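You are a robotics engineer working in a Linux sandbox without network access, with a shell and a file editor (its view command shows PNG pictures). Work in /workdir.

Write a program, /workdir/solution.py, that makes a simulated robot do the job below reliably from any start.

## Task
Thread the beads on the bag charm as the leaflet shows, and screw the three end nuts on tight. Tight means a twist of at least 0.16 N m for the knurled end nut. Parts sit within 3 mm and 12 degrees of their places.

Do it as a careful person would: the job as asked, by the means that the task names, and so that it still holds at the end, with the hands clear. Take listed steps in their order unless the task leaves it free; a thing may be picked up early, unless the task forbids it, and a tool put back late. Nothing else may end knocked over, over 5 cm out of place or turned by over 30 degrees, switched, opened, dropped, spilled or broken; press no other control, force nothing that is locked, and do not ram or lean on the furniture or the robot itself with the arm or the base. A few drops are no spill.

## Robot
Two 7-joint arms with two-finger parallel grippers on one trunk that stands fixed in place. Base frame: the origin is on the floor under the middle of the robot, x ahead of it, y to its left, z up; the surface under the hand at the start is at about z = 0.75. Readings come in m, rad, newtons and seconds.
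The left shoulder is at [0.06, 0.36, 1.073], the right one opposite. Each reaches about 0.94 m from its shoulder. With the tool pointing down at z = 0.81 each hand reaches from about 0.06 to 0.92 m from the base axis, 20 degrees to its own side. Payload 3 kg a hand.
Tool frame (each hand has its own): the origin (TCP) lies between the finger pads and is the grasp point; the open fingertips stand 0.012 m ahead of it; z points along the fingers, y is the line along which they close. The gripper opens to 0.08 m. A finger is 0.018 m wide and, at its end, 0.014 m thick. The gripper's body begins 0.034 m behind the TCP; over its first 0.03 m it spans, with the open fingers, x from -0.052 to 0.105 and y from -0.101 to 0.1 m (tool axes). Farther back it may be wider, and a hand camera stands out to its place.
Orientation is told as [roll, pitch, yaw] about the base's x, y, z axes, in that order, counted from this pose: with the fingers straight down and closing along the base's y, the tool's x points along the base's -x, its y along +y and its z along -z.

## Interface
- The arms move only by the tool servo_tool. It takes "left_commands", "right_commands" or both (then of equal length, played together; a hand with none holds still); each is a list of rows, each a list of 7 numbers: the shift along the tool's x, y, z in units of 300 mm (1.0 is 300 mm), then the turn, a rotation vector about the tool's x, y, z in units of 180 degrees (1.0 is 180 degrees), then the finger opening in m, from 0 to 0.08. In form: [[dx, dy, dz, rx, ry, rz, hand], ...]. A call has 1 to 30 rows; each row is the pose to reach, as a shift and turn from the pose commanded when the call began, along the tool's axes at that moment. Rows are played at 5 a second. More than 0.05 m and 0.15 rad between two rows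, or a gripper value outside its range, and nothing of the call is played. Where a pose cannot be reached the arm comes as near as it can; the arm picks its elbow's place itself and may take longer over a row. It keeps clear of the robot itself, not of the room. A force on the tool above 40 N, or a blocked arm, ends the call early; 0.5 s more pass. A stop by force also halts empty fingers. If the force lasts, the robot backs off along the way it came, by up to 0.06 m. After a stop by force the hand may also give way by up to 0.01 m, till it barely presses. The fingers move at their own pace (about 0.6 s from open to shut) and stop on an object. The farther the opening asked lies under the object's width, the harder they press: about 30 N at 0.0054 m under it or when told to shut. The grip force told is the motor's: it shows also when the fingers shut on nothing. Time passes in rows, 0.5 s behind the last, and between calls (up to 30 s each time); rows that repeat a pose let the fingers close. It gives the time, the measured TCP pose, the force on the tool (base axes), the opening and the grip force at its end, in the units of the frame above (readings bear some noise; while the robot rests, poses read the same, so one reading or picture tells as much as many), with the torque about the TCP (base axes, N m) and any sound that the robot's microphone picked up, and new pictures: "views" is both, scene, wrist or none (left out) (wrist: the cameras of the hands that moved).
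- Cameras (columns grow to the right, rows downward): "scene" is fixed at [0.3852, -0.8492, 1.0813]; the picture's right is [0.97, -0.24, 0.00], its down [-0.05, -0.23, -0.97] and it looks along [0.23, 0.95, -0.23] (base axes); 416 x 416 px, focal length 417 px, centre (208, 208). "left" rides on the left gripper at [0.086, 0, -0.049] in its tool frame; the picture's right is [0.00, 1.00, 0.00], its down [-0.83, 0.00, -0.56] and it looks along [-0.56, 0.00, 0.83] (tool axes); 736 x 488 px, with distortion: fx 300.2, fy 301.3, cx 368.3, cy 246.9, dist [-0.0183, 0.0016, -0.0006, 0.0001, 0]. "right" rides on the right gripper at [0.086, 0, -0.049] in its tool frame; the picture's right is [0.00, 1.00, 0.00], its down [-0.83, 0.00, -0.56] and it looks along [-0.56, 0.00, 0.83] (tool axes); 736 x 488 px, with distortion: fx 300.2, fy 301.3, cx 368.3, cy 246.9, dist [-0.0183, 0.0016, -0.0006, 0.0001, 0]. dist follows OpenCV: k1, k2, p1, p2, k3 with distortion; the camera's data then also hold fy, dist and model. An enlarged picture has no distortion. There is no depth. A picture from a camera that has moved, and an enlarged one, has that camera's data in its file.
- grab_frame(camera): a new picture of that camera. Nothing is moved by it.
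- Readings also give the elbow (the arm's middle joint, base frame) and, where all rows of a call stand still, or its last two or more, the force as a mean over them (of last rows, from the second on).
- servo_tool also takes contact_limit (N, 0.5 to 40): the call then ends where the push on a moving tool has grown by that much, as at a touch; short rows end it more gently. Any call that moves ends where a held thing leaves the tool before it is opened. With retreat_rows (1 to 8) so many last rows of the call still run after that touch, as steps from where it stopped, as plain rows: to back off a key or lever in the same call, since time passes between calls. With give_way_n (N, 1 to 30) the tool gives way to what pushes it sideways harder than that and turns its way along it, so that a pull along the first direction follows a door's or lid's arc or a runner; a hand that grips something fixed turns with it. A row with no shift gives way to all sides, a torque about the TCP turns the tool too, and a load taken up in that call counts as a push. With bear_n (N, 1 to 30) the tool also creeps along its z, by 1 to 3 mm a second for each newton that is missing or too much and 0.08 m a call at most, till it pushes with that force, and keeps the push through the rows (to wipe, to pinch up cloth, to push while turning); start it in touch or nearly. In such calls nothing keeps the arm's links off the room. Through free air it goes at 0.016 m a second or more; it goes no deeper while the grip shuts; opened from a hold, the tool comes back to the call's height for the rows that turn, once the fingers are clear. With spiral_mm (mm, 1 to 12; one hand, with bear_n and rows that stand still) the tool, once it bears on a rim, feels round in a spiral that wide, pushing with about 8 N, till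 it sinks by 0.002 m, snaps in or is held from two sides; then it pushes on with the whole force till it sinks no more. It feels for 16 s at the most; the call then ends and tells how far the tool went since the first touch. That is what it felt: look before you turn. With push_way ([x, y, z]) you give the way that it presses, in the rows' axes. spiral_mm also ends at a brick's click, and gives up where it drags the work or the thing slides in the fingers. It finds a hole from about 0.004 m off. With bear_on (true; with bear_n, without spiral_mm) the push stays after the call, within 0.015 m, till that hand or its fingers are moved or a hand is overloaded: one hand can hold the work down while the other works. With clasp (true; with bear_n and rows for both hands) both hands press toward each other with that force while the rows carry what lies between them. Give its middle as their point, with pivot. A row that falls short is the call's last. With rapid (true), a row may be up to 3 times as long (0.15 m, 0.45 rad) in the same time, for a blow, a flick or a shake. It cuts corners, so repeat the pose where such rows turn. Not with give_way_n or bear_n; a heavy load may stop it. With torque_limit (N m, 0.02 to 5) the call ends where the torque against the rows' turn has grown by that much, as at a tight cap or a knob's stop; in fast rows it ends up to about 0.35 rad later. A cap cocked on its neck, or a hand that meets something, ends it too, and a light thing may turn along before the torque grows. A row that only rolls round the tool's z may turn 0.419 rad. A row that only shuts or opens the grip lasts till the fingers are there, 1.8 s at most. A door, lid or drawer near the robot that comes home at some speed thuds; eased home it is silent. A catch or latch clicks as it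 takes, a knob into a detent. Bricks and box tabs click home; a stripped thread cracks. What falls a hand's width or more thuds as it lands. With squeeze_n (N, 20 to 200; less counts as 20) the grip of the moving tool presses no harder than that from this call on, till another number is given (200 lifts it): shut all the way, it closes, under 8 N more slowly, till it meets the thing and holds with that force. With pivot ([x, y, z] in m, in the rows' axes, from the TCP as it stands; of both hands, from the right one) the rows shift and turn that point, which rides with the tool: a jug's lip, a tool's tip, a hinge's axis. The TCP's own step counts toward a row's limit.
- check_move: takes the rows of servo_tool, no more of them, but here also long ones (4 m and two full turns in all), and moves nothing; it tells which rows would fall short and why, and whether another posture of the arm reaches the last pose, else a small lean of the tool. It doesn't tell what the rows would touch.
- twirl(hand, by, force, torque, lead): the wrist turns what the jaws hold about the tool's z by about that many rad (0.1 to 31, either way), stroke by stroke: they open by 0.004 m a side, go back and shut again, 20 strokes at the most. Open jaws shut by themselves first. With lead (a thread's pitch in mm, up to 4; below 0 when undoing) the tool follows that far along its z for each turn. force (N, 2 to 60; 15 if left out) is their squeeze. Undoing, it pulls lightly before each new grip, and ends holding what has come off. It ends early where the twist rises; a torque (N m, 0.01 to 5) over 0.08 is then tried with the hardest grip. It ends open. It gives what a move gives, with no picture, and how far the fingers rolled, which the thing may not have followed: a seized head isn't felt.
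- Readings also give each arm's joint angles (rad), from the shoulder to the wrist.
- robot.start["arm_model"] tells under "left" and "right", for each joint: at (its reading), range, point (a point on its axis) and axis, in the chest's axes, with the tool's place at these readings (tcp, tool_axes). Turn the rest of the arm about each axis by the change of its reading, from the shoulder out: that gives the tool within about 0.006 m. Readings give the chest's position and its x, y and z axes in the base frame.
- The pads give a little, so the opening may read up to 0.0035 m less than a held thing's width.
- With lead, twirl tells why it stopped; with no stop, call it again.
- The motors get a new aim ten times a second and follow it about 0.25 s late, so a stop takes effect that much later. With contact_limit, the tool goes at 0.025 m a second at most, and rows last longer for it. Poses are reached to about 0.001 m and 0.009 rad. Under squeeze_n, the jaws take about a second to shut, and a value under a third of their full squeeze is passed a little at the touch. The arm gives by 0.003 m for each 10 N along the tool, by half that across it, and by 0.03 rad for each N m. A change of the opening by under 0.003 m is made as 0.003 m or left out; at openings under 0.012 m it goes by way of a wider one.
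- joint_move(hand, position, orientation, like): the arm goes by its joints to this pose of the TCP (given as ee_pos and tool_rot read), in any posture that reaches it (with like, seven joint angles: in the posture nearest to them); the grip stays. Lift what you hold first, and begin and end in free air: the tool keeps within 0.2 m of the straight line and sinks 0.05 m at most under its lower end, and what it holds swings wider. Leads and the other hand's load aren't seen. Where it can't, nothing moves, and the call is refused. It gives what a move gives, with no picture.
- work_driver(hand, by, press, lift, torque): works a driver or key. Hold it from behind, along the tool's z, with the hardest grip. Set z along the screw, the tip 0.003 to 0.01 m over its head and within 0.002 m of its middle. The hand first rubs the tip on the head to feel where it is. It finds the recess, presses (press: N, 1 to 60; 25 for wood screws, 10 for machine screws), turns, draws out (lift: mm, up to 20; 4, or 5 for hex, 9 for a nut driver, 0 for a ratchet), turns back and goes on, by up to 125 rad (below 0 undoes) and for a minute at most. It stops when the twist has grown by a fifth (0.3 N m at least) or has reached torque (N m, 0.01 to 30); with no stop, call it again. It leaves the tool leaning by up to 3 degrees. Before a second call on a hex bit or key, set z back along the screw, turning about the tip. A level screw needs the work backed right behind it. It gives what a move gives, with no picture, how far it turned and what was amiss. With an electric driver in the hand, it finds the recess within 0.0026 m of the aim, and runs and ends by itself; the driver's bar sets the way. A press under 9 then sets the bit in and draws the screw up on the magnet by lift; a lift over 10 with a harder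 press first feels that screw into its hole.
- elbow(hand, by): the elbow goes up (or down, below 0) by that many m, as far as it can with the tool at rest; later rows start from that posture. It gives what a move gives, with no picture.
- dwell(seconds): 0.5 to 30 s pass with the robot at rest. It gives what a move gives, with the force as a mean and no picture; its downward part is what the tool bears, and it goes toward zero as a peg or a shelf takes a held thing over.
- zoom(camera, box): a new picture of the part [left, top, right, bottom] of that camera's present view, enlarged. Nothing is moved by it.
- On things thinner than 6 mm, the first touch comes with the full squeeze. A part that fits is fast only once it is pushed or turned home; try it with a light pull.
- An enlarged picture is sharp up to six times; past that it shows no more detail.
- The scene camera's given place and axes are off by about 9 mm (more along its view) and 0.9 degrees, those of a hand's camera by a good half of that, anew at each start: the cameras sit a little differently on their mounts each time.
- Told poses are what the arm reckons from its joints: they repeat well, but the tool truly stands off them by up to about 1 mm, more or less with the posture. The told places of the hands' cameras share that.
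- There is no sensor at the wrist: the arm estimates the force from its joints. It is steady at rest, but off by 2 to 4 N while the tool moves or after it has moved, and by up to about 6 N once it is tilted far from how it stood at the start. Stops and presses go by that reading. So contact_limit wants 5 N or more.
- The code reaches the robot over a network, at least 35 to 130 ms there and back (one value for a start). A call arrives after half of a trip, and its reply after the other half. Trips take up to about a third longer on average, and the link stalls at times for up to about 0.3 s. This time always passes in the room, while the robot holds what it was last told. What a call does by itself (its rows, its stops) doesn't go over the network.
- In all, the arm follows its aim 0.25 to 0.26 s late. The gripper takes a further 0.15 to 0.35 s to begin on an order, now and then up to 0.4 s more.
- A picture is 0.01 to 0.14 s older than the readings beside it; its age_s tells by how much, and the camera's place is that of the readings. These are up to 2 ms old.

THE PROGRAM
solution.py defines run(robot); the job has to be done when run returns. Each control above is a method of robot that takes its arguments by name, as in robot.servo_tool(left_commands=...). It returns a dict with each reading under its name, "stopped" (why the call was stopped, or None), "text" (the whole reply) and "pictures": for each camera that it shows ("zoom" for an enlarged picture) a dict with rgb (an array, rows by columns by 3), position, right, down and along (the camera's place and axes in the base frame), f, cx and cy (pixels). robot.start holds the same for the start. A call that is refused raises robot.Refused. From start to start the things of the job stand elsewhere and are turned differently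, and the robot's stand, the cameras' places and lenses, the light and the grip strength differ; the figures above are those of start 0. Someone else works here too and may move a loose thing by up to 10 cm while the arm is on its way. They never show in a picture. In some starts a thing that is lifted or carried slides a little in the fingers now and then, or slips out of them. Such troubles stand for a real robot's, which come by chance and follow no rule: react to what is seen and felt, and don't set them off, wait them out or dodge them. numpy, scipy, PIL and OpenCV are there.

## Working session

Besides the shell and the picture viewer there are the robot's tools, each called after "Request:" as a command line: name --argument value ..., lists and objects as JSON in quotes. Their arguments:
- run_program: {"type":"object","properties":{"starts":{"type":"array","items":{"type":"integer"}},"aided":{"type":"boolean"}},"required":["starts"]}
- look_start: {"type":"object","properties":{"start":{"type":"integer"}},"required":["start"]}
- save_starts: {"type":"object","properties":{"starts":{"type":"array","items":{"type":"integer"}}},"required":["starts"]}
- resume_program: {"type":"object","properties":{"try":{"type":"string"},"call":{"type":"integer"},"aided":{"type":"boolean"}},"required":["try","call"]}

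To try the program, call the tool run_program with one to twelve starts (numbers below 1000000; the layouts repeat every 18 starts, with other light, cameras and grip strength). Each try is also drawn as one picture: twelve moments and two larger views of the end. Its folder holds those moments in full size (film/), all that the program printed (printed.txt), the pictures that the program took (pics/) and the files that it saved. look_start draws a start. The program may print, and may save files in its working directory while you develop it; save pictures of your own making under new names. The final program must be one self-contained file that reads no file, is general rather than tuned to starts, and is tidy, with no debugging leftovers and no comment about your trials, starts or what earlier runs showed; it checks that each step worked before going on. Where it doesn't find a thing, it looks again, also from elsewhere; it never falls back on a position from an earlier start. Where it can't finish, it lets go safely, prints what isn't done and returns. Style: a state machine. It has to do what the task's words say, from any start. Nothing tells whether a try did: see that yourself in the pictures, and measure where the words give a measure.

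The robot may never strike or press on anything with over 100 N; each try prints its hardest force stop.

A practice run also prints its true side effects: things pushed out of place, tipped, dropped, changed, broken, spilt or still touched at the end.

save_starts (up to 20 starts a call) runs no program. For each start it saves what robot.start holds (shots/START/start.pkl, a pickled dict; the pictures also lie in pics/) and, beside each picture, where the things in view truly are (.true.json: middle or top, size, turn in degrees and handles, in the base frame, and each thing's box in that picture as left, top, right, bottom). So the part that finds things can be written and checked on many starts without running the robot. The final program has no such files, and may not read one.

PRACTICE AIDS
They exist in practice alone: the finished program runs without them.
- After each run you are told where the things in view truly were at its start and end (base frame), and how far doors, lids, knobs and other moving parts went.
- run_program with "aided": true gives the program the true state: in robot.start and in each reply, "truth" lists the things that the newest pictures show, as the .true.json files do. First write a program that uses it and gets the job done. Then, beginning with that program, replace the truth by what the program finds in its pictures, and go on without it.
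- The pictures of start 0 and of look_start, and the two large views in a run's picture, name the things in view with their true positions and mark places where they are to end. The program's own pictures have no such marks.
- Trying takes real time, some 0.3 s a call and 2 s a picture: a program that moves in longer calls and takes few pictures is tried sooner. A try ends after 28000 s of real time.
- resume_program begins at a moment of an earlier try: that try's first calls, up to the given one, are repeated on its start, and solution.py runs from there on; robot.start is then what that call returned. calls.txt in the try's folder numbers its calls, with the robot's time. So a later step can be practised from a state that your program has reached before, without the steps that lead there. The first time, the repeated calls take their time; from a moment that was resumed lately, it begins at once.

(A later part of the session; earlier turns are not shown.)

View /workdir/runs/002_start1/pics/000_scene.png

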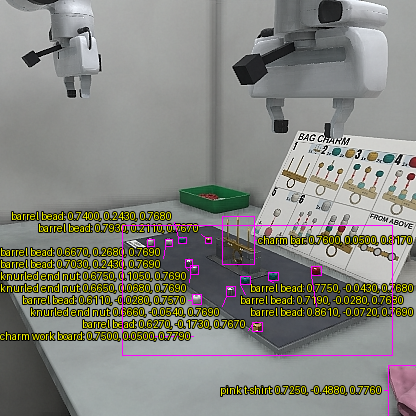

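View /workdir/runs/002_start1/pics/000_right.png

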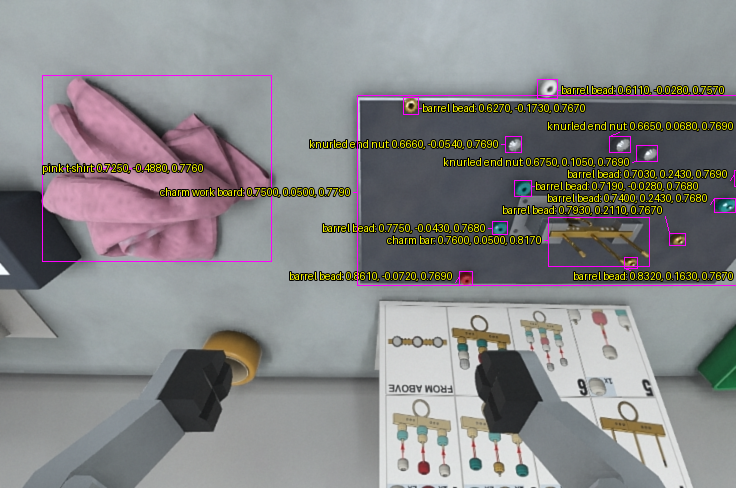

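```bash
cd /workdir; mkdir -p dev; cat > dev/tab.py <<'E'
import json,glob,pickle,sys
for s in range(18):
    th={}
    for f in glob.glob(f'shots/{s}/pics/*.true.json'):
        for t in json.load(open(f))['things']:
            th[(t['name'],tuple(t['centre']))]=t
    st=pickle.load(open(f'shots/{s}/start.pkl','rb'))
    print('==',s,st['left_ee_pos'],st['right_ee_pos'],st['chest position'],st['chest axes'][0])
    for k in sorted(th):
        t=th[k]
        print('  ',t['name'],t['centre'],t.get('size'),t.get('yaw'),t.get('tilt'),t.get('foot_top_z'))
E
python3 dev/tab.py | head -330
```

```text
== 0 [0.5582, 0.1247, 1.0468] [0.569, -0.3554, 1.0567] [-0.0003, 0.0, 1.073] [1.0, 0.0004, 0.0]
   barrel bead [0.544, -0.209, 0.769] [0.017, 0.017, 0.014] -35.0 0 [0.762, 0.776]
   barrel bead [0.551, 0.202, 0.769] [0.017, 0.017, 0.014] 172.0 0 [0.762, 0.776]
   barrel bead [0.582, -0.307, 0.768] [0.018, 0.018, 0.012] 122.0 0 [0.762, 0.774]
   barrel bead [0.635, 0.041, 0.767] [0.015, 0.015, 0.011] -94.0 0 [0.762, 0.773]
   barrel bead [0.637, 0.246, 0.758] [0.017, 0.017, 0.014] -179.0 90 [0.747, 0.769]
   barrel bead [0.65, -0.187, 0.769] [0.019, 0.019, 0.015] -7.0 0 [0.762, 0.777]
   barrel bead [0.695, -0.32, 0.767] [0.015, 0.015, 0.011] -174.0 0 [0.762, 0.773]
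   barrel bead [0.752, -0.201, 0.768] [0.018, 0.018, 0.012] 118.0 0 [0.762, 0.774]
   barrel bead [0.758, 0.096, 0.768] [0.018, 0.018, 0.012] 175.0 0 [0.762, 0.774]
   barrel bead [0.835, 0.161, 0.755] [0.015, 0.015, 0.011] -72.0 0 [0.75, 0.761]
   charm bar [0.66, -0.05, 0.817] [0.1, 0.009, 0.103] -90.0 0 [0.766, 0.869]
   charm work board [0.65, -0.05, 0.779] [0.56, 0.26, 0.058] -90.0 0 [0.75, 0.808]
   knurled end nut [0.521, -0.106, 0.769] [0.015, 0.015, 0.014] -134.0 0 [0.762, 0.776]
   knurled end nut [0.558, -0.174, 0.769] [0.015, 0.015, 0.014] 31.0 0 [0.762, 0.776]
   knurled end nut [0.576, 0.091, 0.769] [0.015, 0.015, 0.014] 75.0 0 [0.762, 0.776]
   pink t-shirt [0.625, -0.588, 0.776] None None None None
== 1 [0.5519, 0.3691, 1.1123] [0.6567, -0.2212, 1.0655] [0.0, 0.0001, 1.0729] [1.0, 0.0004, 0.0]
   barrel bead [0.611, -0.028, 0.757] [0.017, 0.017, 0.014] -15.0 0 [0.75, 0.764]
   barrel bead [0.627, -0.173, 0.767] [0.015, 0.015, 0.011] -83.0 0 [0.762, 0.773]
   barrel bead [0.667, 0.268, 0.769] [0.017, 0.017, 0.014] 10.0 0 [0.762, 0.776]
   barrel bead [0.703, 0.243, 0.769] [0.017, 0.017, 0.014] -105.0 0 [0.762, 0.776]
   barrel bead [0.719, -0.028, 0.768] [0.018, 0.018, 0.012] -177.0 0 [0.762, 0.774]
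   barrel bead [0.74, 0.243, 0.768] [0.018, 0.018, 0.012] 23.0 0 [0.762, 0.774]
   barrel bead [0.775, -0.043, 0.768] [0.018, 0.018, 0.012] 48.0 0 [0.762, 0.774]
   barrel bead [0.793, 0.211, 0.767] [0.015, 0.015, 0.011] 167.0 0 [0.762, 0.773]
   barrel bead [0.832, 0.163, 0.767] [0.015, 0.015, 0.011] 16.0 0 [0.762, 0.773]
   barrel bead [0.861, -0.072, 0.769] [0.019, 0.019, 0.015] -131.0 0 [0.762, 0.777]
   charm bar [0.76, 0.05, 0.817] [0.1, 0.009, 0.103] -90.0 0 [0.766, 0.869]
   charm work board [0.75, 0.05, 0.779] [0.56, 0.26, 0.058] -90.0 0 [0.75, 0.808]
   knurled end nut [0.665, 0.068, 0.769] [0.015, 0.015, 0.014] 37.0 0 [0.762, 0.776]
   knurled end nut [0.666, -0.054, 0.769] [0.015, 0.015, 0.014] 104.0 0 [0.762, 0.776]
   knurled end nut [0.675, 0.105, 0.769] [0.015, 0.015, 0.014] -90.0 0 [0.762, 0.776]
   pink t-shirt [0.725, -0.488, 0.776] None None None None
== 2 [0.5584, 0.3443, 1.057] [0.6646, -0.1981, 1.0436] [0.0001, 0.0001, 1.0731] [1.0, 0.0004, 0.0]
   barrel bead [0.533, -0.092, 0.769] [0.017, 0.017, 0.014] -170.0 0 [0.762, 0.776]
   barrel bead [0.542, -0.151, 0.768] [0.018, 0.018, 0.012] -167.0 0 [0.762, 0.774]
   barrel bead [0.608, 0.371, 0.769] [0.017, 0.017, 0.014] -173.0 0 [0.762, 0.776]
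   barrel bead [0.642, -0.135, 0.767] [0.015, 0.015, 0.011] -78.0 0 [0.762, 0.773]
   barrel bead [0.661, 0.228, 0.768] [0.018, 0.018, 0.012] 107.0 0 [0.762, 0.774]
   barrel bead [0.713, 0.312, 0.767] [0.015, 0.015, 0.011] 108.0 0 [0.762, 0.773]
   barrel bead [0.737, -0.052, 0.769] [0.019, 0.019, 0.015] -147.0 0 [0.762, 0.777]
   barrel bead [0.748, 0.337, 0.769] [0.017, 0.017, 0.014] 9.0 0 [0.762, 0.776]
   barrel bead [0.794, -0.129, 0.756] [0.018, 0.018, 0.012] 90.0 0 [0.75, 0.762]
   barrel bead [0.795, 0.272, 0.755] [0.015, 0.015, 0.011] 142.0 0 [0.75, 0.761]
   charm bar [0.66, 0.1, 0.817] [0.1, 0.009, 0.103] -90.0 0 [0.766, 0.869]
   charm work board [0.65, 0.1, 0.779] [0.56, 0.26, 0.058] -90.0 0 [0.75, 0.808]
   knurled end nut [0.561, 0.071, 0.769] [0.015, 0.015, 0.014] 6.0 0 [0.762, 0.776]
   knurled end nut [0.57, 0.261, 0.769] [0.015, 0.015, 0.014] 61.0 0 [0.762, 0.776]
   knurled end nut [0.592, 0.01, 0.769] [0.015, 0.015, 0.014] 167.0 0 [0.762, 0.776]
   pink t-shirt [0.625, -0.438, 0.776] None None None None
== 3 [0.4869, 0.2578, 1.0572] [0.6008, -0.2536, 1.1129] [-0.0, -0.0, 1.0731] [1.0, 0.0004, 0.0]
   barrel bead [0.496, -0.103, 0.757] [0.017, 0.017, 0.014] 90.0 0 [0.75, 0.764]
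   barrel bead [0.592, -0.257, 0.768] [0.018, 0.018, 0.012] 15.0 0 [0.762, 0.774]
   barrel bead [0.635, 0.257, 0.769] [0.017, 0.017, 0.014] 61.0 0 [0.762, 0.776]
   barrel bead [0.669, 0.143, 0.768] [0.018, 0.018, 0.012] -148.0 0 [0.762, 0.774]
   barrel bead [0.672, 0.19, 0.767] [0.015, 0.015, 0.011] 117.0 0 [0.762, 0.773]
   barrel bead [0.678, -0.197, 0.768] [0.018, 0.018, 0.012] 95.0 0 [0.762, 0.774]
   barrel bead [0.691, -0.273, 0.767] [0.015, 0.015, 0.011] 41.0 0 [0.762, 0.773]
   barrel bead [0.752, 0.251, 0.769] [0.017, 0.017, 0.014] 154.0 0 [0.762, 0.776]
   barrel bead [0.756, -0.219, 0.769] [0.019, 0.019, 0.015] -123.0 0 [0.762, 0.777]
   barrel bead [0.797, 0.143, 0.757] [0.015, 0.015, 0.011] 86.0 90 [0.747, 0.767]
   charm bar [0.66, 0.0, 0.817] [0.1, 0.009, 0.103] -90.0 0 [0.766, 0.869]
   charm work board [0.65, 0.0, 0.779] [0.56, 0.26, 0.058] -90.0 0 [0.75, 0.808]
   knurled end nut [0.568, 0.112, 0.769] [0.015, 0.015, 0.014] 12.0 0 [0.762, 0.776]
   knurled end nut [0.579, -0.116, 0.769] [0.015, 0.015, 0.014] -42.0 0 [0.762, 0.776]
   knurled end nut [0.58, 0.0, 0.769] [0.015, 0.015, 0.014] -90.0 0 [0.762, 0.776]
   pink t-shirt [0.625, -0.538, 0.776] None None None None
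== 4 [0.502, 0.1877, 1.0925] [0.5748, -0.3057, 1.0474] [0.0, 0.0001, 1.0729] [1.0, 0.0004, 0.0]
   barrel bead [0.56, -0.138, 0.757] [0.017, 0.017, 0.014] -76.0 0 [0.75, 0.764]
   barrel bead [0.605, 0.158, 0.769] [0.017, 0.017, 0.014] 51.0 0 [0.762, 0.776]
   barrel bead [0.655, -0.07, 0.768] [0.018, 0.018, 0.012] -90.0 0 [0.762, 0.774]
   barrel bead [0.655, 0.075, 0.769] [0.017, 0.017, 0.014] 55.0 0 [0.762, 0.776]
   barrel bead [0.695, 0.232, 0.768] [0.018, 0.018, 0.012] 28.0 0 [0.762, 0.774]
   barrel bead [0.698, -0.203, 0.767] [0.015, 0.015, 0.011] 16.0 0 [0.762, 0.773]
   barrel bead [0.73, -0.121, 0.769] [0.019, 0.019, 0.015] 149.0 0 [0.762, 0.777]
   barrel bead [0.739, 0.141, 0.767] [0.015, 0.015, 0.011] -161.0 0 [0.762, 0.773]
   barrel bead [0.814, 0.251, 0.767] [0.015, 0.015, 0.011] -149.0 0 [0.762, 0.773]
   barrel bead [0.849, -0.177, 0.758] [0.018, 0.018, 0.012] -97.0 90 [0.747, 0.77]
   charm bar [0.71, 0.05, 0.817] [0.1, 0.009, 0.103] -90.0 0 [0.766, 0.869]
   charm work board [0.7, 0.05, 0.779] [0.56, 0.26, 0.058] -90.0 0 [0.75, 0.808]
   knurled end nut [0.628, -0.028, 0.769] [0.015, 0.015, 0.014] -141.0 0 [0.762, 0.776]
   knurled end nut [0.635, 0.019, 0.769] [0.015, 0.015, 0.014] 26.0 0 [0.762, 0.776]
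   knurled end nut [0.642, 0.115, 0.769] [0.015, 0.015, 0.014] 158.0 0 [0.762, 0.776]
   pink t-shirt [0.675, -0.488, 0.776] None None None None
== 5 [0.5564, 0.2974, 1.1424] [0.6424, -0.2074, 1.0669] [-0.0, -0.0001, 1.0733] [1.0, 0.0004, 0.0]
   barrel bead [0.635, -0.075, 0.769] [0.017, 0.017, 0.014] -47.0 0 [0.762, 0.776]
   barrel bead [0.651, 0.308, 0.769] [0.017, 0.017, 0.014] -64.0 0 [0.762, 0.776]
   barrel bead [0.672, -0.197, 0.768] [0.018, 0.018, 0.012] -1.0 0 [0.762, 0.774]
   barrel bead [0.714, -0.213, 0.767] [0.015, 0.015, 0.011] -41.0 0 [0.762, 0.773]
   barrel bead [0.721, 0.319, 0.769] [0.017, 0.017, 0.014] -66.0 0 [0.762, 0.776]
   barrel bead [0.77, 0.242, 0.767] [0.015, 0.015, 0.011] 136.0 0 [0.762, 0.773]
   barrel bead [0.78, -0.094, 0.768] [0.018, 0.018, 0.012] -104.0 0 [0.762, 0.774]
   barrel bead [0.782, -0.138, 0.769] [0.019, 0.019, 0.015] -83.0 0 [0.762, 0.777]
   barrel bead [0.814, 0.138, 0.767] [0.015, 0.015, 0.011] 2.0 0 [0.762, 0.773]
   barrel bead [0.893, 0.152, 0.756] [0.018, 0.018, 0.012] -93.0 0 [0.75, 0.762]
   charm bar [0.76, 0.05, 0.817] [0.1, 0.009, 0.103] -90.0 0 [0.766, 0.869]
   charm work board [0.75, 0.05, 0.779] [0.56, 0.26, 0.058] -90.0 0 [0.75, 0.808]
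   knurled end nut [0.666, -0.124, 0.769] [0.015, 0.015, 0.014] -168.0 0 [0.762, 0.776]
   knurled end nut [0.679, 0.178, 0.769] [0.015, 0.015, 0.014] -40.0 0 [0.762, 0.776]
   knurled end nut [0.68, 0.05, 0.769] [0.015, 0.015, 0.014] -90.0 0 [0.762, 0.776]
   pink t-shirt [0.725, -0.488, 0.776] None None None None
== 6 [0.5212, 0.1794, 1.1214] [0.5736, -0.2578, 1.036] [0.0003, -0.0, 1.0732] [1.0, 0.0004, 0.0]
   barrel bead [0.484, 0.151, 0.757] [0.017, 0.017, 0.014] -19.0 180 [0.75, 0.764]
   barrel bead [0.541, -0.187, 0.769] [0.017, 0.017, 0.014] -157.0 0 [0.762, 0.776]
   barrel bead [0.585, -0.22, 0.767] [0.015, 0.015, 0.011] -34.0 0 [0.762, 0.773]
   barrel bead [0.605, -0.12, 0.768] [0.018, 0.018, 0.012] -90.0 0 [0.762, 0.774]
   barrel bead [0.63, 0.295, 0.758] [0.017, 0.017, 0.014] 177.0 90 [0.747, 0.769]
   barrel bead [0.641, 0.145, 0.767] [0.015, 0.015, 0.011] -176.0 0 [0.762, 0.773]
   barrel bead [0.645, -0.224, 0.769] [0.019, 0.019, 0.015] 165.0 0 [0.762, 0.777]
   barrel bead [0.742, 0.192, 0.767] [0.015, 0.015, 0.011] -135.0 0 [0.762, 0.773]
   barrel bead [0.743, -0.185, 0.768] [0.018, 0.018, 0.012] -52.0 0 [0.762, 0.774]
   barrel bead [0.796, 0.141, 0.756] [0.018, 0.018, 0.012] -90.0 0 [0.75, 0.762]
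   charm bar [0.66, 0.0, 0.817] [0.1, 0.009, 0.103] -90.0 0 [0.766, 0.869]
   charm work board [0.65, 0.0, 0.779] [0.56, 0.26, 0.058] -90.0 0 [0.75, 0.808]
   knurled end nut [0.556, -0.14, 0.769] [0.015, 0.015, 0.014] -60.0 0 [0.762, 0.776]
   knurled end nut [0.58, 0.0, 0.769] [0.015, 0.015, 0.014] -90.0 0 [0.762, 0.776]
   knurled end nut [0.599, 0.085, 0.769] [0.015, 0.015, 0.014] -15.0 0 [0.762, 0.776]
   pink t-shirt [0.625, -0.538, 0.776] None None None None
== 7 [0.5226, 0.3535, 1.0492] [0.6495, -0.1872, 1.0929] [-0.0, 0.0, 1.073] [1.0, 0.0004, 0.0]
   barrel bead [0.606, 0.331, 0.757] [0.017, 0.017, 0.014] -89.0 0 [0.75, 0.764]
   barrel bead [0.622, -0.053, 0.769] [0.017, 0.017, 0.014] 81.0 0 [0.762, 0.776]
   barrel bead [0.703, 0.448, 0.757] [0.017, 0.017, 0.014] 171.0 0 [0.75, 0.764]
   barrel bead [0.741, 0.251, 0.767] [0.015, 0.015, 0.011] 121.0 0 [0.762, 0.773]
   barrel bead [0.751, 0.347, 0.767] [0.015, 0.015, 0.011] -24.0 0 [0.762, 0.773]
   barrel bead [0.761, -0.112, 0.768] [0.018, 0.018, 0.012] 133.0 0 [0.762, 0.774]
   barrel bead [0.837, -0.037, 0.769] [0.019, 0.019, 0.015] 80.0 0 [0.762, 0.777]
   barrel bead [0.854, 0.002, 0.768] [0.018, 0.018, 0.012] 94.0 0 [0.762, 0.774]
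   barrel bead [0.864, -0.085, 0.767] [0.015, 0.015, 0.011] -81.0 0 [0.762, 0.773]
   barrel bead [0.889, 0.358, 0.756] [0.018, 0.018, 0.012] -91.0 0 [0.75, 0.762]
   charm bar [0.76, 0.15, 0.817] [0.1, 0.009, 0.103] -90.0 0 [0.766, 0.869]
   charm work board [0.75, 0.15, 0.779] [0.56, 0.26, 0.058] -90.0 0 [0.75, 0.808]
   knurled end nut [0.645, 0.145, 0.769] [0.015, 0.015, 0.014] 123.0 0 [0.762, 0.776]
   knurled end nut [0.656, 0.271, 0.769] [0.015, 0.015, 0.014] 38.0 0 [0.762, 0.776]
   knurled end nut [0.663, 0.078, 0.769] [0.015, 0.015, 0.014] -136.0 0 [0.762, 0.776]
   pink t-shirt [0.725, -0.388, 0.776] None None None None
== 8 [0.5474, 0.1699, 1.0931] [0.5168, -0.2502, 1.0485] [0.0001, -0.0001, 1.0729] [1.0, 0.0004, 0.0]
   barrel bead [0.55, -0.152, 0.757] [0.017, 0.017, 0.014] -51.0 0 [0.75, 0.764]
   barrel bead [0.624, 0.193, 0.769] [0.017, 0.017, 0.014] -75.0 0 [0.762, 0.776]
   barrel bead [0.634, -0.242, 0.768] [0.018, 0.018, 0.012] -121.0 0 [0.762, 0.774]
   barrel bead [0.663, 0.044, 0.769] [0.017, 0.017, 0.014] -111.0 0 [0.762, 0.776]
   barrel bead [0.698, 0.182, 0.768] [0.018, 0.018, 0.012] -117.0 0 [0.762, 0.774]
   barrel bead [0.785, 0.12, 0.767] [0.015, 0.015, 0.011] 102.0 0 [0.762, 0.773]
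   barrel bead [0.802, 0.227, 0.767] [0.015, 0.015, 0.011] -55.0 0 [0.762, 0.773]
   barrel bead [0.815, -0.196, 0.769] [0.019, 0.019, 0.015] -127.0 0 [0.762, 0.777]
   barrel bead [0.819, -0.253, 0.767] [0.015, 0.015, 0.011] 17.0 0 [0.762, 0.773]
   barrel bead [0.822, -0.083, 0.768] [0.018, 0.018, 0.012] 104.0 0 [0.762, 0.774]
   charm bar [0.71, 0.0, 0.817] [0.1, 0.009, 0.103] -90.0 0 [0.766, 0.869]
   charm work board [0.7, 0.0, 0.779] [0.56, 0.26, 0.058] -90.0 0 [0.75, 0.808]
   knurled end nut [0.589, -0.04, 0.769] [0.015, 0.015, 0.014] 143.0 0 [0.762, 0.776]
   knurled end nut [0.608, 0.116, 0.769] [0.015, 0.015, 0.014] 121.0 0 [0.762, 0.776]
   knurled end nut [0.629, -0.191, 0.769] [0.015, 0.015, 0.014] -157.0 0 [0.762, 0.776]
   pink t-shirt [0.675, -0.538, 0.776] None None None None
== 9 [0.4576, 0.2907, 1.1068] [0.5692, -0.1712, 1.0822] [0.0002, 0.0001, 1.0731] [1.0, 0.0, 0.0]
   barrel bead [0.599, -0.019, 0.758] [0.017, 0.017, 0.014] 77.0 90 [0.747, 0.769]
   barrel bead [0.69, 0.325, 0.769] [0.017, 0.017, 0.014] -173.0 0 [0.762, 0.776]
   barrel bead [0.705, 0.377, 0.769] [0.017, 0.017, 0.014] 114.0 0 [0.762, 0.776]
   barrel bead [0.711, -0.035, 0.767] [0.015, 0.015, 0.011] 176.0 0 [0.762, 0.773]
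   barrel bead [0.734, -0.19, 0.756] [0.018, 0.018, 0.012] 147.0 0 [0.75, 0.762]
   barrel bead [0.793, 0.246, 0.767] [0.015, 0.015, 0.011] 6.0 0 [0.762, 0.773]
   barrel bead [0.831, 0.308, 0.768] [0.018, 0.018, 0.012] -131.0 0 [0.762, 0.774]
   barrel bead [0.869, 0.316, 0.767] [0.015, 0.015, 0.011] -23.0 0 [0.762, 0.773]
   barrel bead [0.87, -0.084, 0.769] [0.019, 0.019, 0.015] -26.0 0 [0.762, 0.777]
   barrel bead [0.871, -0.127, 0.768] [0.018, 0.018, 0.012] 84.0 0 [0.762, 0.774]
   charm bar [0.76, 0.1, 0.817] [0.1, 0.009, 0.103] -90.0 0 [0.766, 0.869]
   knurled end nut [0.658, 0.201, 0.769] [0.015, 0.015, 0.014] -108.0 0 [0.762, 0.776]
   knurled end nut [0.675, 0.045, 0.769] [0.015, 0.015, 0.014] -90.0 0 [0.762, 0.776]
   knurled end nut [0.68, 0.1, 0.769] [0.015, 0.015, 0.014] -90.0 0 [0.762, 0.776]
   pink t-shirt [0.725, -0.438, 0.776] None None None None
== 10 [0.5382, 0.369, 1.0498] [0.5426, -0.1743, 1.0885] [-0.0001, -0.0002, 1.073] [1.0, 0.0004, 0.0]
   barrel bead [0.6, 0.018, 0.758] [0.017, 0.017, 0.014] 90.0 90 [0.747, 0.769]
   barrel bead [0.684, -0.213, 0.755] [0.015, 0.015, 0.011] -155.0 180 [0.75, 0.761]
   barrel bead [0.744, 0.191, 0.767] [0.015, 0.015, 0.011] -117.0 0 [0.762, 0.773]
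   barrel bead [0.776, -0.126, 0.768] [0.018, 0.018, 0.012] -103.0 0 [0.762, 0.774]
   barrel bead [0.78, 0.354, 0.769] [0.017, 0.017, 0.014] 172.0 0 [0.762, 0.776]
   barrel bead [0.806, -0.167, 0.768] [0.018, 0.018, 0.012] -86.0 0 [0.762, 0.774]
   barrel bead [0.813, 0.019, 0.769] [0.019, 0.019, 0.015] 84.0 0 [0.762, 0.777]
   barrel bead [0.826, 0.345, 0.769] [0.017, 0.017, 0.014] -29.0 0 [0.762, 0.776]
   barrel bead [0.876, 0.195, 0.768] [0.018, 0.018, 0.012] 85.0 0 [0.762, 0.774]
   barrel bead [0.895, 0.274, 0.755] [0.015, 0.015, 0.011] 75.0 0 [0.75, 0.761]
   charm bar [0.76, 0.1, 0.817] [0.1, 0.009, 0.103] -90.0 0 [0.766, 0.869]
   knurled end nut [0.675, 0.045, 0.769] [0.015, 0.015, 0.014] -90.0 0 [0.762, 0.776]
   knurled end nut [0.68, 0.1, 0.769] [0.015, 0.015, 0.014] -90.0 0 [0.762, 0.776]
   knurled end nut [0.704, 0.158, 0.769] [0.015, 0.015, 0.014] -176.0 0 [0.762, 0.776]
   pink t-shirt [0.725, -0.438, 0.776] None None None None
== 11 [0.4508, 0.2713, 1.0828] [0.6598, -0.1895, 1.0657] [0.0, -0.0, 1.073] [1.0, 0.0004, 0.0]
   barrel bead [0.573, 0.216, 0.769] [0.017, 0.017, 0.014] -79.0 0 [0.762, 0.776]
   barrel bead [0.628, -0.086, 0.769] [0.017, 0.017, 0.014] -57.0 0 [0.762, 0.776]
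   barrel bead [0.681, -0.03, 0.768] [0.018, 0.018, 0.012] 140.0 0 [0.762, 0.774]
   barrel bead [0.683, -0.138, 0.767] [0.015, 0.015, 0.011] 15.0 0 [0.762, 0.773]
   barrel bead [0.719, 0.237, 0.767] [0.015, 0.015, 0.011] -65.0 0 [0.762, 0.773]
   barrel bead [0.738, 0.27, 0.767] [0.015, 0.015, 0.011] -34.0 0 [0.762, 0.773]
   barrel bead [0.781, 0.25, 0.768] [0.018, 0.018, 0.012] -126.0 0 [0.762, 0.774]
   barrel bead [0.79, 0.336, 0.769] [0.017, 0.017, 0.014] 171.0 0 [0.762, 0.776]
   barrel bead [0.793, -0.005, 0.769] [0.019, 0.019, 0.015] -5.0 0 [0.762, 0.777]
   barrel bead [0.813, -0.174, 0.768] [0.018, 0.018, 0.012] -128.0 0 [0.762, 0.774]
   charm bar [0.71, 0.1, 0.817] [0.1, 0.009, 0.103] -90.0 0 [0.766, 0.869]
   charm work board [0.7, 0.1, 0.779] [0.56, 0.26, 0.058] -90.0 0 [0.75, 0.808]
   knurled end nut [0.582, 0.034, 0.769] [0.015, 0.015, 0.014] 167.0 0 [0.762, 0.776]
   knurled end nut [0.584, 0.266, 0.769] [0.015, 0.015, 0.014] 156.0 0 [0.762, 0.776]
   knurled end nut [0.586, 0.112, 0.769] [0.015, 0.015, 0.014] -33.0 0 [0.762, 0.776]
   pink t-shirt [0.675, -0.438, 0.776] None None None None
== 12 [0.4935, 0.2445, 1.1359] [0.5969, -0.2283, 1.0986] [0.0001, -0.0, 1.0731] [1.0, 0.0004, 0.0]
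   barrel bead [0.537, -0.062, 0.769] [0.017, 0.017, 0.014] -93.0 0 [0.762, 0.776]
   barrel bead [0.541, 0.086, 0.769] [0.017, 0.017, 0.014] -98.0 0 [0.762, 0.776]
   barrel bead [0.608, -0.221, 0.768] [0.018, 0.018, 0.012] 18.0 0 [0.762, 0.774]
   barrel bead [0.654, -0.205, 0.768] [0.018, 0.018, 0.012] 29.0 0 [0.762, 0.774]
   barrel bead [0.676, 0.151, 0.767] [0.015, 0.015, 0.011] 66.0 0 [0.762, 0.773]
   barrel bead [0.686, 0.104, 0.767] [0.015, 0.015, 0.011] -47.0 0 [0.762, 0.773]
   barrel bead [0.733, -0.246, 0.767] [0.015, 0.015, 0.011] 88.0 0 [0.762, 0.773]
   barrel bead [0.739, 0.264, 0.769] [0.017, 0.017, 0.014] -27.0 0 [0.762, 0.776]
   barrel bead [0.757, -0.134, 0.769] [0.019, 0.019, 0.015] 151.0 0 [0.762, 0.777]
   barrel bead [0.773, 0.216, 0.768] [0.018, 0.018, 0.012] -36.0 0 [0.762, 0.774]
   charm bar [0.66, 0.0, 0.817] [0.1, 0.009, 0.103] -90.0 0 [0.766, 0.869]
   charm work board [0.65, 0.0, 0.779] [0.56, 0.26, 0.058] -90.0 0 [0.75, 0.808]
   knurled end nut [0.579, -0.083, 0.769] [0.015, 0.015, 0.014] 26.0 0 [0.762, 0.776]
   knurled end nut [0.58, 0.0, 0.769] [0.015, 0.015, 0.014] -90.0 0 [0.762, 0.776]
   knurled end nut [0.583, 0.047, 0.769] [0.015, 0.015, 0.014] 77.0 0 [0.762, 0.776]
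   pink t-shirt [0.625, -0.538, 0.776] None None None None
== 13 [0.5777, 0.2954, 1.0983] [0.5722, -0.2461, 1.0501] [0.0, -0.0, 1.0729] [1.0, 0.0004, 0.0]
   barrel bead [0.535, 0.228, 0.769] [0.017, 0.017, 0.014] -164.0 0 [0.762, 0.776]
   barrel bead [0.554, -0.062, 0.769] [0.017, 0.017, 0.014] 140.0 0 [0.762, 0.776]
   barrel bead [0.6, -0.181, 0.768] [0.018, 0.018, 0.012] -3.0 0 [0.762, 0.774]
   barrel bead [0.643, -0.074, 0.769] [0.019, 0.019, 0.015] 162.0 0 [0.762, 0.777]
   barrel bead [0.662, 0.17, 0.767] [0.015, 0.015, 0.011] 113.0 0 [0.762, 0.773]
   barrel bead [0.665, 0.218, 0.768] [0.018, 0.018, 0.012] 180.0 0 [0.762, 0.774]
   barrel bead [0.682, -0.19, 0.767] [0.015, 0.015, 0.011] -149.0 0 [0.762, 0.773]
   barrel bead [0.715, 0.228, 0.767] [0.015, 0.015, 0.011] 95.0 0 [0.762, 0.773]
   barrel bead [0.718, 0.346, 0.758] [0.017, 0.017, 0.014] -178.0 90 [0.747, 0.769]
   barrel bead [0.777, -0.097, 0.768] [0.018, 0.018, 0.012] 163.0 0 [0.762, 0.774]
   charm bar [0.66, 0.05, 0.817] [0.1, 0.009, 0.103] -90.0 0 [0.766, 0.869]
   charm work board [0.65, 0.05, 0.779] [0.56, 0.26, 0.058] -90.0 0 [0.75, 0.808]
   knurled end nut [0.556, 0.194, 0.769] [0.015, 0.015, 0.014] 150.0 0 [0.762, 0.776]
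   knurled end nut [0.566, -0.121, 0.769] [0.015, 0.015, 0.014] 105.0 0 [0.762, 0.776]
   knurled end nut [0.576, 0.082, 0.769] [0.015, 0.015, 0.014] 141.0 0 [0.762, 0.776]
   pink t-shirt [0.625, -0.488, 0.776] None None None None
== 14 [0.4774, 0.1917, 1.1121] [0.4755, -0.2313, 1.0993] [0.0, 0.0002, 1.0731] [1.0, 0.0, 0.0]
   barrel bead [0.592, 0.1, 0.758] [0.017, 0.017, 0.014] -76.0 90 [0.747, 0.769]
   barrel bead [0.622, -0.23, 0.768] [0.018, 0.018, 0.012] -66.0 0 [0.762, 0.774]
   barrel bead [0.647, -0.093, 0.769] [0.017, 0.017, 0.014] -56.0 0 [0.762, 0.776]
   barrel bead [0.689, -0.221, 0.767] [0.015, 0.015, 0.011] 21.0 0 [0.762, 0.773]
   barrel bead [0.711, 0.29, 0.757] [0.017, 0.017, 0.014] -96.0 0 [0.75, 0.764]
   barrel bead [0.754, 0.146, 0.768] [0.018, 0.018, 0.012] -39.0 0 [0.762, 0.774]
   barrel bead [0.756, -0.213, 0.769] [0.019, 0.019, 0.015] -90.0 0 [0.762, 0.777]
   barrel bead [0.833, -0.089, 0.768] [0.018, 0.018, 0.012] -8.0 0 [0.762, 0.774]
   barrel bead [0.841, 0.1, 0.767] [0.015, 0.015, 0.011] -155.0 0 [0.762, 0.773]
   barrel bead [0.85, 0.136, 0.767] [0.015, 0.015, 0.011] 158.0 0 [0.762, 0.773]
   knurled end nut [0.68, 0.0, 0.769] [0.015, 0.015, 0.014] -90.0 0 [0.762, 0.776]
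   knurled end nut [0.686, 0.137, 0.769] [0.015, 0.015, 0.014] 146.0 0 [0.762, 0.776]
   knurled end nut [0.695, -0.107, 0.769] [0.015, 0.015, 0.014] 35.0 0 [0.762, 0.776]
== 15 [0.4977, 0.1698, 1.1333] [0.5261, -0.2296, 1.0477] [-0.0001, -0.0001, 1.073] [1.0, 0.0, 0.0]
   barrel bead [0.612, -0.21, 0.755] [0.015, 0.015, 0.011] -140.0 0 [0.75, 0.761]
   barrel bead [0.634, 0.234, 0.769] [0.017, 0.017, 0.014] -176.0 0 [0.762, 0.776]
   barrel bead [0.639, -0.144, 0.769] [0.017, 0.017, 0.014] -33.0 0 [0.762, 0.776]
   barrel bead [0.745, 0.157, 0.768] [0.018, 0.018, 0.012] 111.0 0 [0.762, 0.774]
   barrel bead [0.755, -0.22, 0.768] [0.018, 0.018, 0.012] 93.0 0 [0.762, 0.774]
   barrel bead [0.809, 0.236, 0.769] [0.017, 0.017, 0.014] 128.0 0 [0.762, 0.776]
   barrel bead [0.839, -0.208, 0.769] [0.019, 0.019, 0.015] -54.0 0 [0.762, 0.777]
   barrel bead [0.849, -0.249, 0.768] [0.018, 0.018, 0.012] -79.0 0 [0.762, 0.774]
   barrel bead [0.851, 0.201, 0.767] [0.015, 0.015, 0.011] 169.0 0 [0.762, 0.773]
   barrel bead [0.889, 0.088, 0.755] [0.015, 0.015, 0.011] 14.0 0 [0.75, 0.761]
   charm bar [0.76, 0.0, 0.817] [0.1, 0.009, 0.103] -90.0 0 [0.766, 0.869]
   charm work board [0.75, 0.0, 0.779] [0.56, 0.26, 0.058] -90.0 0 [0.75, 0.808]
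   knurled end nut [0.665, -0.082, 0.769] [0.015, 0.015, 0.014] 93.0 0 [0.762, 0.776]
   knurled end nut [0.68, 0.0, 0.769] [0.015, 0.015, 0.014] -90.0 0 [0.762, 0.776]
   knurled end nut [0.71, 0.047, 0.769] [0.015, 0.015, 0.014] -86.0 0 [0.762, 0.776]
== 16 [0.6078, 0.3405, 1.0801] [0.6402, -0.1805, 1.058] [-0.0001, -0.0001, 1.073] [1.0, 0.0004, 0.0]
   barrel bead [0.583, -0.032, 0.769] [0.017, 0.017, 0.014] -83.0 0 [0.762, 0.776]
   barrel bead [0.665, 0.283, 0.769] [0.017, 0.017, 0.014] -176.0 0 [0.762, 0.776]
   barrel bead [0.669, -0.051, 0.768] [0.018, 0.018, 0.012] -137.0 0 [0.762, 0.774]
   barrel bead [0.679, 0.316, 0.768] [0.018, 0.018, 0.012] -102.0 0 [0.762, 0.774]
   barrel bead [0.685, -0.108, 0.768] [0.018, 0.018, 0.012] 19.0 0 [0.762, 0.774]
   barrel bead [0.712, -0.169, 0.767] [0.015, 0.015, 0.011] -155.0 0 [0.762, 0.773]
   barrel bead [0.787, 0.395, 0.757] [0.017, 0.017, 0.014] 81.0 0 [0.75, 0.764]
   barrel bead [0.797, 0.21, 0.767] [0.015, 0.015, 0.011] 100.0 0 [0.762, 0.773]
   barrel bead [0.809, -0.013, 0.769] [0.019, 0.019, 0.015] -96.0 0 [0.762, 0.777]
   barrel bead [0.812, 0.266, 0.767] [0.015, 0.015, 0.011] 57.0 0 [0.762, 0.773]
   charm bar [0.71, 0.1, 0.817] [0.1, 0.009, 0.103] -90.0 0 [0.766, 0.869]
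   charm work board [0.7, 0.1, 0.779] [0.56, 0.26, 0.058] -90.0 0 [0.75, 0.808]
   knurled end nut [0.611, 0.127, 0.769] [0.015, 0.015, 0.014] -58.0 0 [0.762, 0.776]
   knurled end nut [0.618, -0.003, 0.769] [0.015, 0.015, 0.014] 102.0 0 [0.762, 0.776]
   knurled end nut [0.624, 0.212, 0.769] [0.015, 0.015, 0.014] -67.0 0 [0.762, 0.776]
   pink t-shirt [0.675, -0.438, 0.776] None None None None
== 17 [0.5093, 0.2845, 1.0712] [0.6499, -0.1881, 1.136] [-0.0, 0.0001, 1.0731] [1.0, 0.0004, 0.0]
   barrel bead [0.529, -0.104, 0.769] [0.017, 0.017, 0.014] 25.0 0 [0.762, 0.776]
   barrel bead [0.576, 0.358, 0.769] [0.017, 0.017, 0.014] -49.0 0 [0.762, 0.776]
   barrel bead [0.585, 0.208, 0.769] [0.017, 0.017, 0.014] 96.0 0 [0.762, 0.776]
   barrel bead [0.603, -0.106, 0.767] [0.015, 0.015, 0.011] 114.0 0 [0.762, 0.773]
   barrel bead [0.627, 0.235, 0.768] [0.018, 0.018, 0.012] 129.0 0 [0.762, 0.774]
   barrel bead [0.642, -0.197, 0.756] [0.018, 0.018, 0.012] 39.0 0 [0.75, 0.762]
   barrel bead [0.683, 0.212, 0.767] [0.015, 0.015, 0.011] 66.0 0 [0.762, 0.773]
   barrel bead [0.7, -0.07, 0.769] [0.019, 0.019, 0.015] -45.0 0 [0.762, 0.777]
   barrel bead [0.791, 0.239, 0.755] [0.015, 0.015, 0.011] -102.0 0 [0.75, 0.761]
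   barrel bead [0.795, -0.11, 0.758] [0.018, 0.018, 0.012] -94.0 90 [0.747, 0.77]
   charm bar [0.66, 0.1, 0.817] [0.1, 0.009, 0.103] -90.0 0 [0.766, 0.869]
   charm work board [0.65, 0.1, 0.779] [0.56, 0.26, 0.058] -90.0 0 [0.75, 0.808]
   knurled end nut [0.564, 0.262, 0.769] [0.015, 0.015, 0.014] 118.0 0 [0.762, 0.776]
   knurled end nut [0.575, 0.116, 0.769] [0.015, 0.015, 0.014] 6.0 0 [0.762, 0.776]
   knurled end nut [0.586, -0.039, 0.769] [0.015, 0.015, 0.014] -134.0 0 [0.762, 0.776]
   pink t-shirt [0.625, -0.438, 0.776] None None None None
```

```bash
cd /workdir; cat > solution.py <<'E'
import numpy as np
from scipy.spatial.transform import Rotation as Rot
from PIL import Image
R0=np.diag([-1.,1,-1])
def rot(r): return Rot.from_euler('xyz',r).as_matrix()@R0
def run(robot):
    s=robot.start
    print([k for k in s])
    print([m for m in dir(robot) if not m.startswith('_')])
    def save(r,n,c='zoom'):
        p=r['pictures'][c]; print(n,{k:(v if k!='rgb' else v.shape) for k,v in p.items()})
    r=robot.zoom(camera='scene',box=[270,120,416,300]); save(r,'a'); print(r['text'])
    r=robot.zoom(camera='scene',box=[200,200,280,280]); save(r,'b')
    r=robot.zoom(camera='left',box=[40,280,380,488]); save(r,'c')
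    r=robot.zoom(camera='left',box=[150,180,310,290]); save(r,'d')
    # move the left hand over the leaflet
    def go(side,p,R,cur,g=0.08):
        p0=np.array(cur[side+'_ee_pos']); Ra=rot(cur[side+'_tool_rot'])
        d=Ra.T@(np.array(p)-p0); w=Rot.from_matrix(Ra.T@R).as_rotvec()
        n=int(max(np.linalg.norm(d)/0.04,np.linalg.norm(w)/0.12))+1
        rows=[list(d*(i+1)/n/0.3)+list(w*(i+1)/n/np.pi)+[g] for i in range(n)]
        r=robot.servo_tool(**{side+'_commands':rows},views='both')
        print(r['text'])
        return r
    cur=go('left',[0.66,-0.05,1.05],rot([0,-0.35,0]),s)
    r=robot.zoom(camera='left',box=[180,100,560,400]); save(r,'e')
    cur=go('left',[0.60,-0.05,0.93],rot([0,0,0]),cur)
    r=robot.zoom(camera='left',box=[268,180,468,380]); save(r,'f')
    cur=go('left',[0.58,-0.05,0.84],rot([0,0,0]),cur)
    r=robot.zoom(camera='left',box=[218,180,518,480]); save(r,'g')
E
```

```text
(no output)
```

Request:
run_program --starts '[0]' --aided true

```text
start 0: the program ran to its end; ended at 5 s after 10 calls; force stops 0; side effects: none; picture: runs/003_start0/film.png
truly, at the start (base frame, m): barrel bead middle [0.835, 0.161, 0.755], turned -72.0 degrees; barrel bead middle [0.752, -0.201, 0.768], turned 118.0 degrees; barrel bead middle [0.637, 0.246, 0.758], turned -179.0 degrees; barrel bead middle [0.582, -0.307, 0.768], turned 122.0 degrees; barrel bead middle [0.635, 0.041, 0.767], turned -94.0 degrees; barrel bead middle [0.65, -0.187, 0.769], turned -7.0 degrees; barrel bead middle [0.551, 0.202, 0.769], turned 172.0 degrees; barrel bead middle [0.695, -0.32, 0.767], turned -174.0 degrees; barrel bead middle [0.758, 0.096, 0.768], turned 175.0 degrees; barrel bead middle [0.544, -0.209, 0.769], turned -35.0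 degrees; knurled end nut middle [0.576, 0.091, 0.769], turned 75.0 degrees; knurled end nut middle [0.521, -0.106, 0.769], turned -134.0 degrees; knurled end nut middle [0.558, -0.174, 0.769], turned 31.0 degrees; charm bar middle [0.66, -0.05, 0.817], turned -90.0 degrees; charm work board middle [0.65, -0.05, 0.779], turned -90.0 degrees; pink t-shirt middle [0.625, -0.588, 0.776], its own corners (two of the hem, then the upper outer ends) [[0.57, -0.611, 0.756], [0.596, -0.564, 0.752], [0.634, -0.621, 0.751], [0.624, -0.442, 0.757]], the middle of its top edge [0.665, -0.55, 0.752], 20% lying open
truly, at the end (base frame, m): barrel bead middle [0.835, 0.161, 0.755], turned -72.0 degrees; barrel bead middle [0.752, -0.201, 0.768], turned 118.0 degrees; barrel bead middle [0.582, -0.307, 0.768], turned 122.0 degrees; barrel bead middle [0.635, 0.041, 0.767], turned -94.0 degrees; barrel bead middle [0.65, -0.187, 0.769], turned -7.0 degrees; barrel bead middle [0.551, 0.202, 0.769], turned 172.0 degrees; barrel bead middle [0.695, -0.32, 0.767], turned -174.0 degrees; barrel bead middle [0.758, 0.096, 0.768], turned 175.0 degrees; barrel bead middle [0.544, -0.209, 0.769], turned -35.0 degrees; knurled end nut middle [0.576, 0.091, 0.769], turned 75.0 degrees; knurled end nut middle [0.521, -0.106, 0.769], turned -134.0 degrees; knurled end nut middle [0.558, -0.174, 0.769], turned 31.0 degrees; charm bar middle [0.66, -0.05, 0.817], turned -90.0 degrees; charm work board middle [0.65, -0.05, 0.779], turned -90.0 degrees; bag charm leaflet middle [0.909, -0.098, 0.883], turned -86.0 degrees; pink t-shirt middle [0.625, -0.588, 0.776], its own corners (two of the hem, then the upper outer ends) [[0.57, -0.611, 0.756], [0.596, -0.564, 0.752], [0.634, -0.621, 0.751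], [0.624, -0.442, 0.757]], the middle of its top edge [0.665, -0.55, 0.752], 20% lying open
of: [4.712, -1.396]
chest position: [-0.0004, 0.0002, 1.073]
chest axes: [[1.0, 0.0, 0.0001], [0.0, 1.0, -0.0002], [-0.0001, 0.0002, 1.0]]
e {'position': array([ 0.5625, -0.0513,  1.0662]), 'right': array([-0.0022,  1.    ,  0.0048]), 'down': array([ 0.5879, -0.0026,  0.8089]), 'along': array([ 0.8089,  0.0046, -0.5879]), 'f': 483.0, 'cx': 365.2, 'cy': 237.7, 'age_s': 0.039, 'rgb': (486, 736, 3)}
time_s: 3.5
left_ee_pos: [0.5992, -0.0505, 0.9298]
left_tool_rot: [-0.003, -0.003, 0.0]
left_wrist_force: [-0.6, -0.2, -0.3]
left_ft_torque: [0.13, 0.05, -0.17]
left_finger_gap: 0.0801
left_grip_force: 0.2
left_joint angles: [0.49, 0.546, 0.187, 1.679, -0.12, 0.923, 0.723]
left_elbow: [0.259, 0.2371, 1.301]
right_ee_pos: [0.5688, -0.3555, 1.0568]
right_tool_rot: [0.0, 0.001, 0.0]
right_wrist_force: [-0.7, -0.2, -0.3]
right_ft_torque: [0.11, -0.31, -0.06]
right_finger_gap: 0.0801
right_grip_force: 0.0
right_joint angles: [0.003, -0.098, 0.005, 2.224, 0.0, 1.018, 0.009]
right_elbow: [0.111, -0.3591, 1.396]
left joints allow a turn about the tool's z of: [4.712, -1.571]
chest position: [-0.0004, 0.0, 1.073]
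chest axes: [[1.0, 0.0, 0.0001], [0.0, 1.0, 0.0], [-0.0001, 0.0, 1.0]]
f {'position': array([ 0.5126, -0.0512,  0.9784]), 'right': array([-0.0025,  1.    , -0.0039]), 'down': array([0.826 , 0.0042, 0.5636]), 'along': array([ 0.5636, -0.0019, -0.826 ]), 'f': 729.2, 'cx': 368.7, 'cy': 162.1, 'age_s': 0.029, 'rgb': (486, 736, 3)}
time_s: 4.8
left_ee_pos: [0.5804, -0.0494, 0.8403]
left_tool_rot: [-0.002, -0.001, 0.002]
left_wrist_force: [-1.5, -1.5, 1.5]
left_ft_torque: [0.17, -0.07, -0.25]
left_finger_gap: 0.0801
left_grip_force: 0.0
left_joint angles: [0.515, 0.649, 0.166, 1.765, -0.148, 0.737, 0.759]
left_elbow: [0.2761, 0.2219, 1.2759]
right_ee_pos: [0.5687, -0.3556, 1.0569]
right_tool_rot: [0.0, 0.001, 0.0]
right_wrist_force: [-0.8, -0.1, -0.6]
right_ft_torque: [-0.07, -0.2, -0.02]
right_finger_gap: 0.0801
right_grip_force: 0.1
right_joint angles: [0.003, -0.098, 0.005, 2.224, 0.0, 1.018, 0.009]
right_elbow: [0.111, -0.3591, 1.396]
left joints allow a turn about the tool's z of: [4.887, -1.92]
chest position: [-0.0004, 0.0, 1.073]
chest axes: [[1.0, 0.0, 0.0002], [0.0, 1.0, 0.0], [-0.0002, 0.0, 1.0]]
g {'position': array([ 0.4939, -0.0503,  0.8893]), 'right': array([-0.0029,  1.    , -0.0023]), 'down': array([0.8266, 0.0036, 0.5629]), 'along': array([ 5.629e-01, -3.000e-04, -8.266e-01]), 'f': 481.8, 'cx': 368.5, 'cy': 107.3, 'age_s': 0.023, 'rgb': (486, 736, 3)}
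```

```bash
cd /workdir; ls -R runs/003_start0; head -60 runs/003_start0/printed.txt; cat runs/003_start0/calls.txt
```

```text
runs/003_start0:
calls.txt
film
film.png
pics
printed.txt
solution.py

runs/003_start0/film:
00_0s.png
01_0s.png
02_2s.png
03_2s.png
04_2s.png
05_4s.png
06_4s.png
07_5s.png
08_5s.png
09_5s.png
10_5s.png
11_5s.png

runs/003_start0/pics:
000_left.json
000_left.png
000_right.json
000_right.png
000_scene.json
000_scene.png
001_zoom.json
001_zoom.png
002_zoom.json
002_zoom.png
003_zoom.json
003_zoom.png
004_zoom.json
004_zoom.png
005_left.json
005_left.png
005_scene.json
005_scene.png
006_zoom.json
006_zoom.png
007_left.json
007_left.png
007_scene.json
007_scene.png
008_zoom.json
008_zoom.png
009_left.json
009_left.png
009_scene.json
009_scene.png
010_zoom.json
010_zoom.png
['stopped', 'text', 'time_s', 'left_ee_pos', 'left_tool_rot', 'left_wrist_force', 'left_ft_torque', 'left_finger_gap', 'left_grip_force', 'left_joint angles', 'left_elbow', 'right_ee_pos', 'right_tool_rot', 'right_wrist_force', 'right_ft_torque', 'right_finger_gap', 'right_grip_force', 'right_joint angles', 'right_elbow', 'chest position', 'chest axes', 'truth', 'pictures', 'arm_model']
['Refused', 'start']
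a {'position': array([ 0.3852, -0.8492,  1.0813]), 'right': array([ 0.9719, -0.2354,  0.    ]), 'down': array([-0.0548, -0.2261, -0.9726]), 'along': array([ 0.2289,  0.9452, -0.2327]), 'f': 963.0, 'cx': -64.7, 'cy': 203.4, 'age_s': 0.098, 'rgb': (416, 416, 3)}
2.31 times; it has an f, cx and cy of its own
b {'position': array([ 0.3852, -0.8492,  1.0813]), 'right': array([ 0.9719, -0.2354,  0.    ]), 'down': array([-0.0548, -0.2261, -0.9726]), 'along': array([ 0.2289,  0.9452, -0.2327]), 'f': 2166.9, 'cx': 41.6, 'cy': 41.6, 'age_s': 0.045, 'rgb': (416, 416, 3)}
c {'position': array([0.4717, 0.124 , 1.0959]), 'right': array([-0.0024,  1.    ,  0.    ]), 'down': array([0.8281, 0.002 , 0.5607]), 'along': array([ 0.5607,  0.0014, -0.8281]), 'f': 630.2, 'cx': 711.2, 'cy': -51.1, 'age_s': 0.047, 'rgb': (486, 736, 3)}
d {'position': array([0.4716, 0.124 , 1.0959]), 'right': array([-0.0023,  1.    ,  0.    ]), 'down': array([0.828 , 0.0019, 0.5607]), 'along': array([ 0.5607,  0.0013, -0.828 ]), 'f': 1319.7, 'cx': 980.9, 'cy': 295.3, 'age_s': 0.05, 'rgb': (486, 736, 3)}
time_s: 2.1
left_ee_pos: [0.6606, -0.0504, 1.0503]
left_tool_rot: [0.005, -0.348, 0.0]
left_wrist_force: [0.1, 1.9, -0.1]
left_ft_torque: [-0.24, 0.07, -0.24]
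left_finger_gap: 0.0801
left_grip_force: 0.1
left_joint angles: [0.555, 0.435, 0.096, 1.606, -0.333, 0.848, 0.827]
left_elbow: [0.232, 0.2441, 1.3249]
right_ee_pos: [0.5687, -0.3554, 1.057]
right_tool_rot: [0.0, 0.001, 0.0]
right_wrist_force: [-0.5, -0.4, 0.2]
right_ft_torque: [-0.06, -0.2, 0.01]
right_finger_gap: 0.0801
right_grip_force: 0.0
right_joint angles: [0.003, -0.098, 0.005, 2.224, 0.0, 1.018, 0.009]
right_elbow: [0.111, -0.3591, 1.396]
left joints allow a turn about the tool's z of: [4.712, -1.396]
chest position: [-0.0004, 0.0002, 1.073]
chest axes: [[1.0, 0.0, 0.0001], [0.0, 1.0, -0.0002], [-0.0001, 0.0002, 1.0]]
e {'position': array([ 0.5625, -0.0513,  1.0662]), 'right': array([-0.0022,  1.    ,  0.0048]), 'down': array([ 0.5879, -0.0026,  0.8089]), 'along': array([ 0.8089,  0.0046, -0.5879]), 'f': 483.0, 'cx': 365.2, 'cy': 237.7, 'age_s': 0.039, 'rgb': (486, 736, 3)}
time_s: 3.5
left_ee_pos: [0.5992, -0.0505, 0.9298]
left_tool_rot: [-0.003, -0.003, 0.0]
left_wrist_force: [-0.6, -0.2, -0.3]
left_ft_torque: [0.13, 0.05, -0.17]
left_finger_gap: 0.0801
left_grip_force: 0.2
left_joint angles: [0.49, 0.546, 0.187, 1.679, -0.12, 0.923, 0.723]
left_elbow: [0.259, 0.2371, 1.301]
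right_ee_pos: [0.5688, -0.3555, 1.0568]
right_tool_rot: [0.0, 0.001, 0.0]
right_wrist_force: [-0.7, -0.2, -0.3]
right_ft_torque: [0.11, -0.31, -0.06]
right_finger_gap: 0.0801
right_grip_force: 0.0
right_joint angles: [0.003, -0.098, 0.005, 2.224, 0.0, 1.018, 0.009]
right_elbow: [0.111, -0.3591, 1.396]
left joints allow a turn about the tool's z of: [4.712, -1.571]
chest position: [-0.0004, 0.0, 1.073]
chest axes: [[1.0, 0.0, 0.0001], [0.0, 1.0, 0.0], [-0.0001, 0.0, 1.0]]
f {'position': array([ 0.5126, -0.0512,  0.9784]), 'right': array([-0.0025,  1.    , -0.0039]), 'down': array([0.826 , 0.0042, 0.5636]), 'along': array([ 0.5636, -0.0019, -0.826 ]), 'f': 729.2, 'cx': 368.7, 'cy': 162.1, 'age_s': 0.029, 'rgb': (486, 736, 3)}
time_s: 4.8
left_ee_pos: [0.5804, -0.0494, 0.8403]
left_tool_rot: [-0.002, -0.001, 0.002]
left_wrist_force: [-1.5, -1.5, 1.5]
left_ft_torque: [0.17, -0.07, -0.25]
left_finger_gap: 0.0801
left_grip_force: 0.0
left_joint angles: [0.515, 0.649, 0.166, 1.765, -0.148, 0.737, 0.759]
left_elbow: [0.2761, 0.2219, 1.2759]
right_ee_pos: [0.5687, -0.3556, 1.0569]
right_tool_rot: [0.0, 0.001, 0.0]
1 0.1 s zoom
2 0.1 s zoom
3 0.2 s zoom
4 0.3 s zoom
5 2.1 s servo_tool
6 2.1 s zoom
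7 3.5 s servo_tool
8 3.6 s zoom
9 4.8 s servo_tool
10 4.8 s zoom
```

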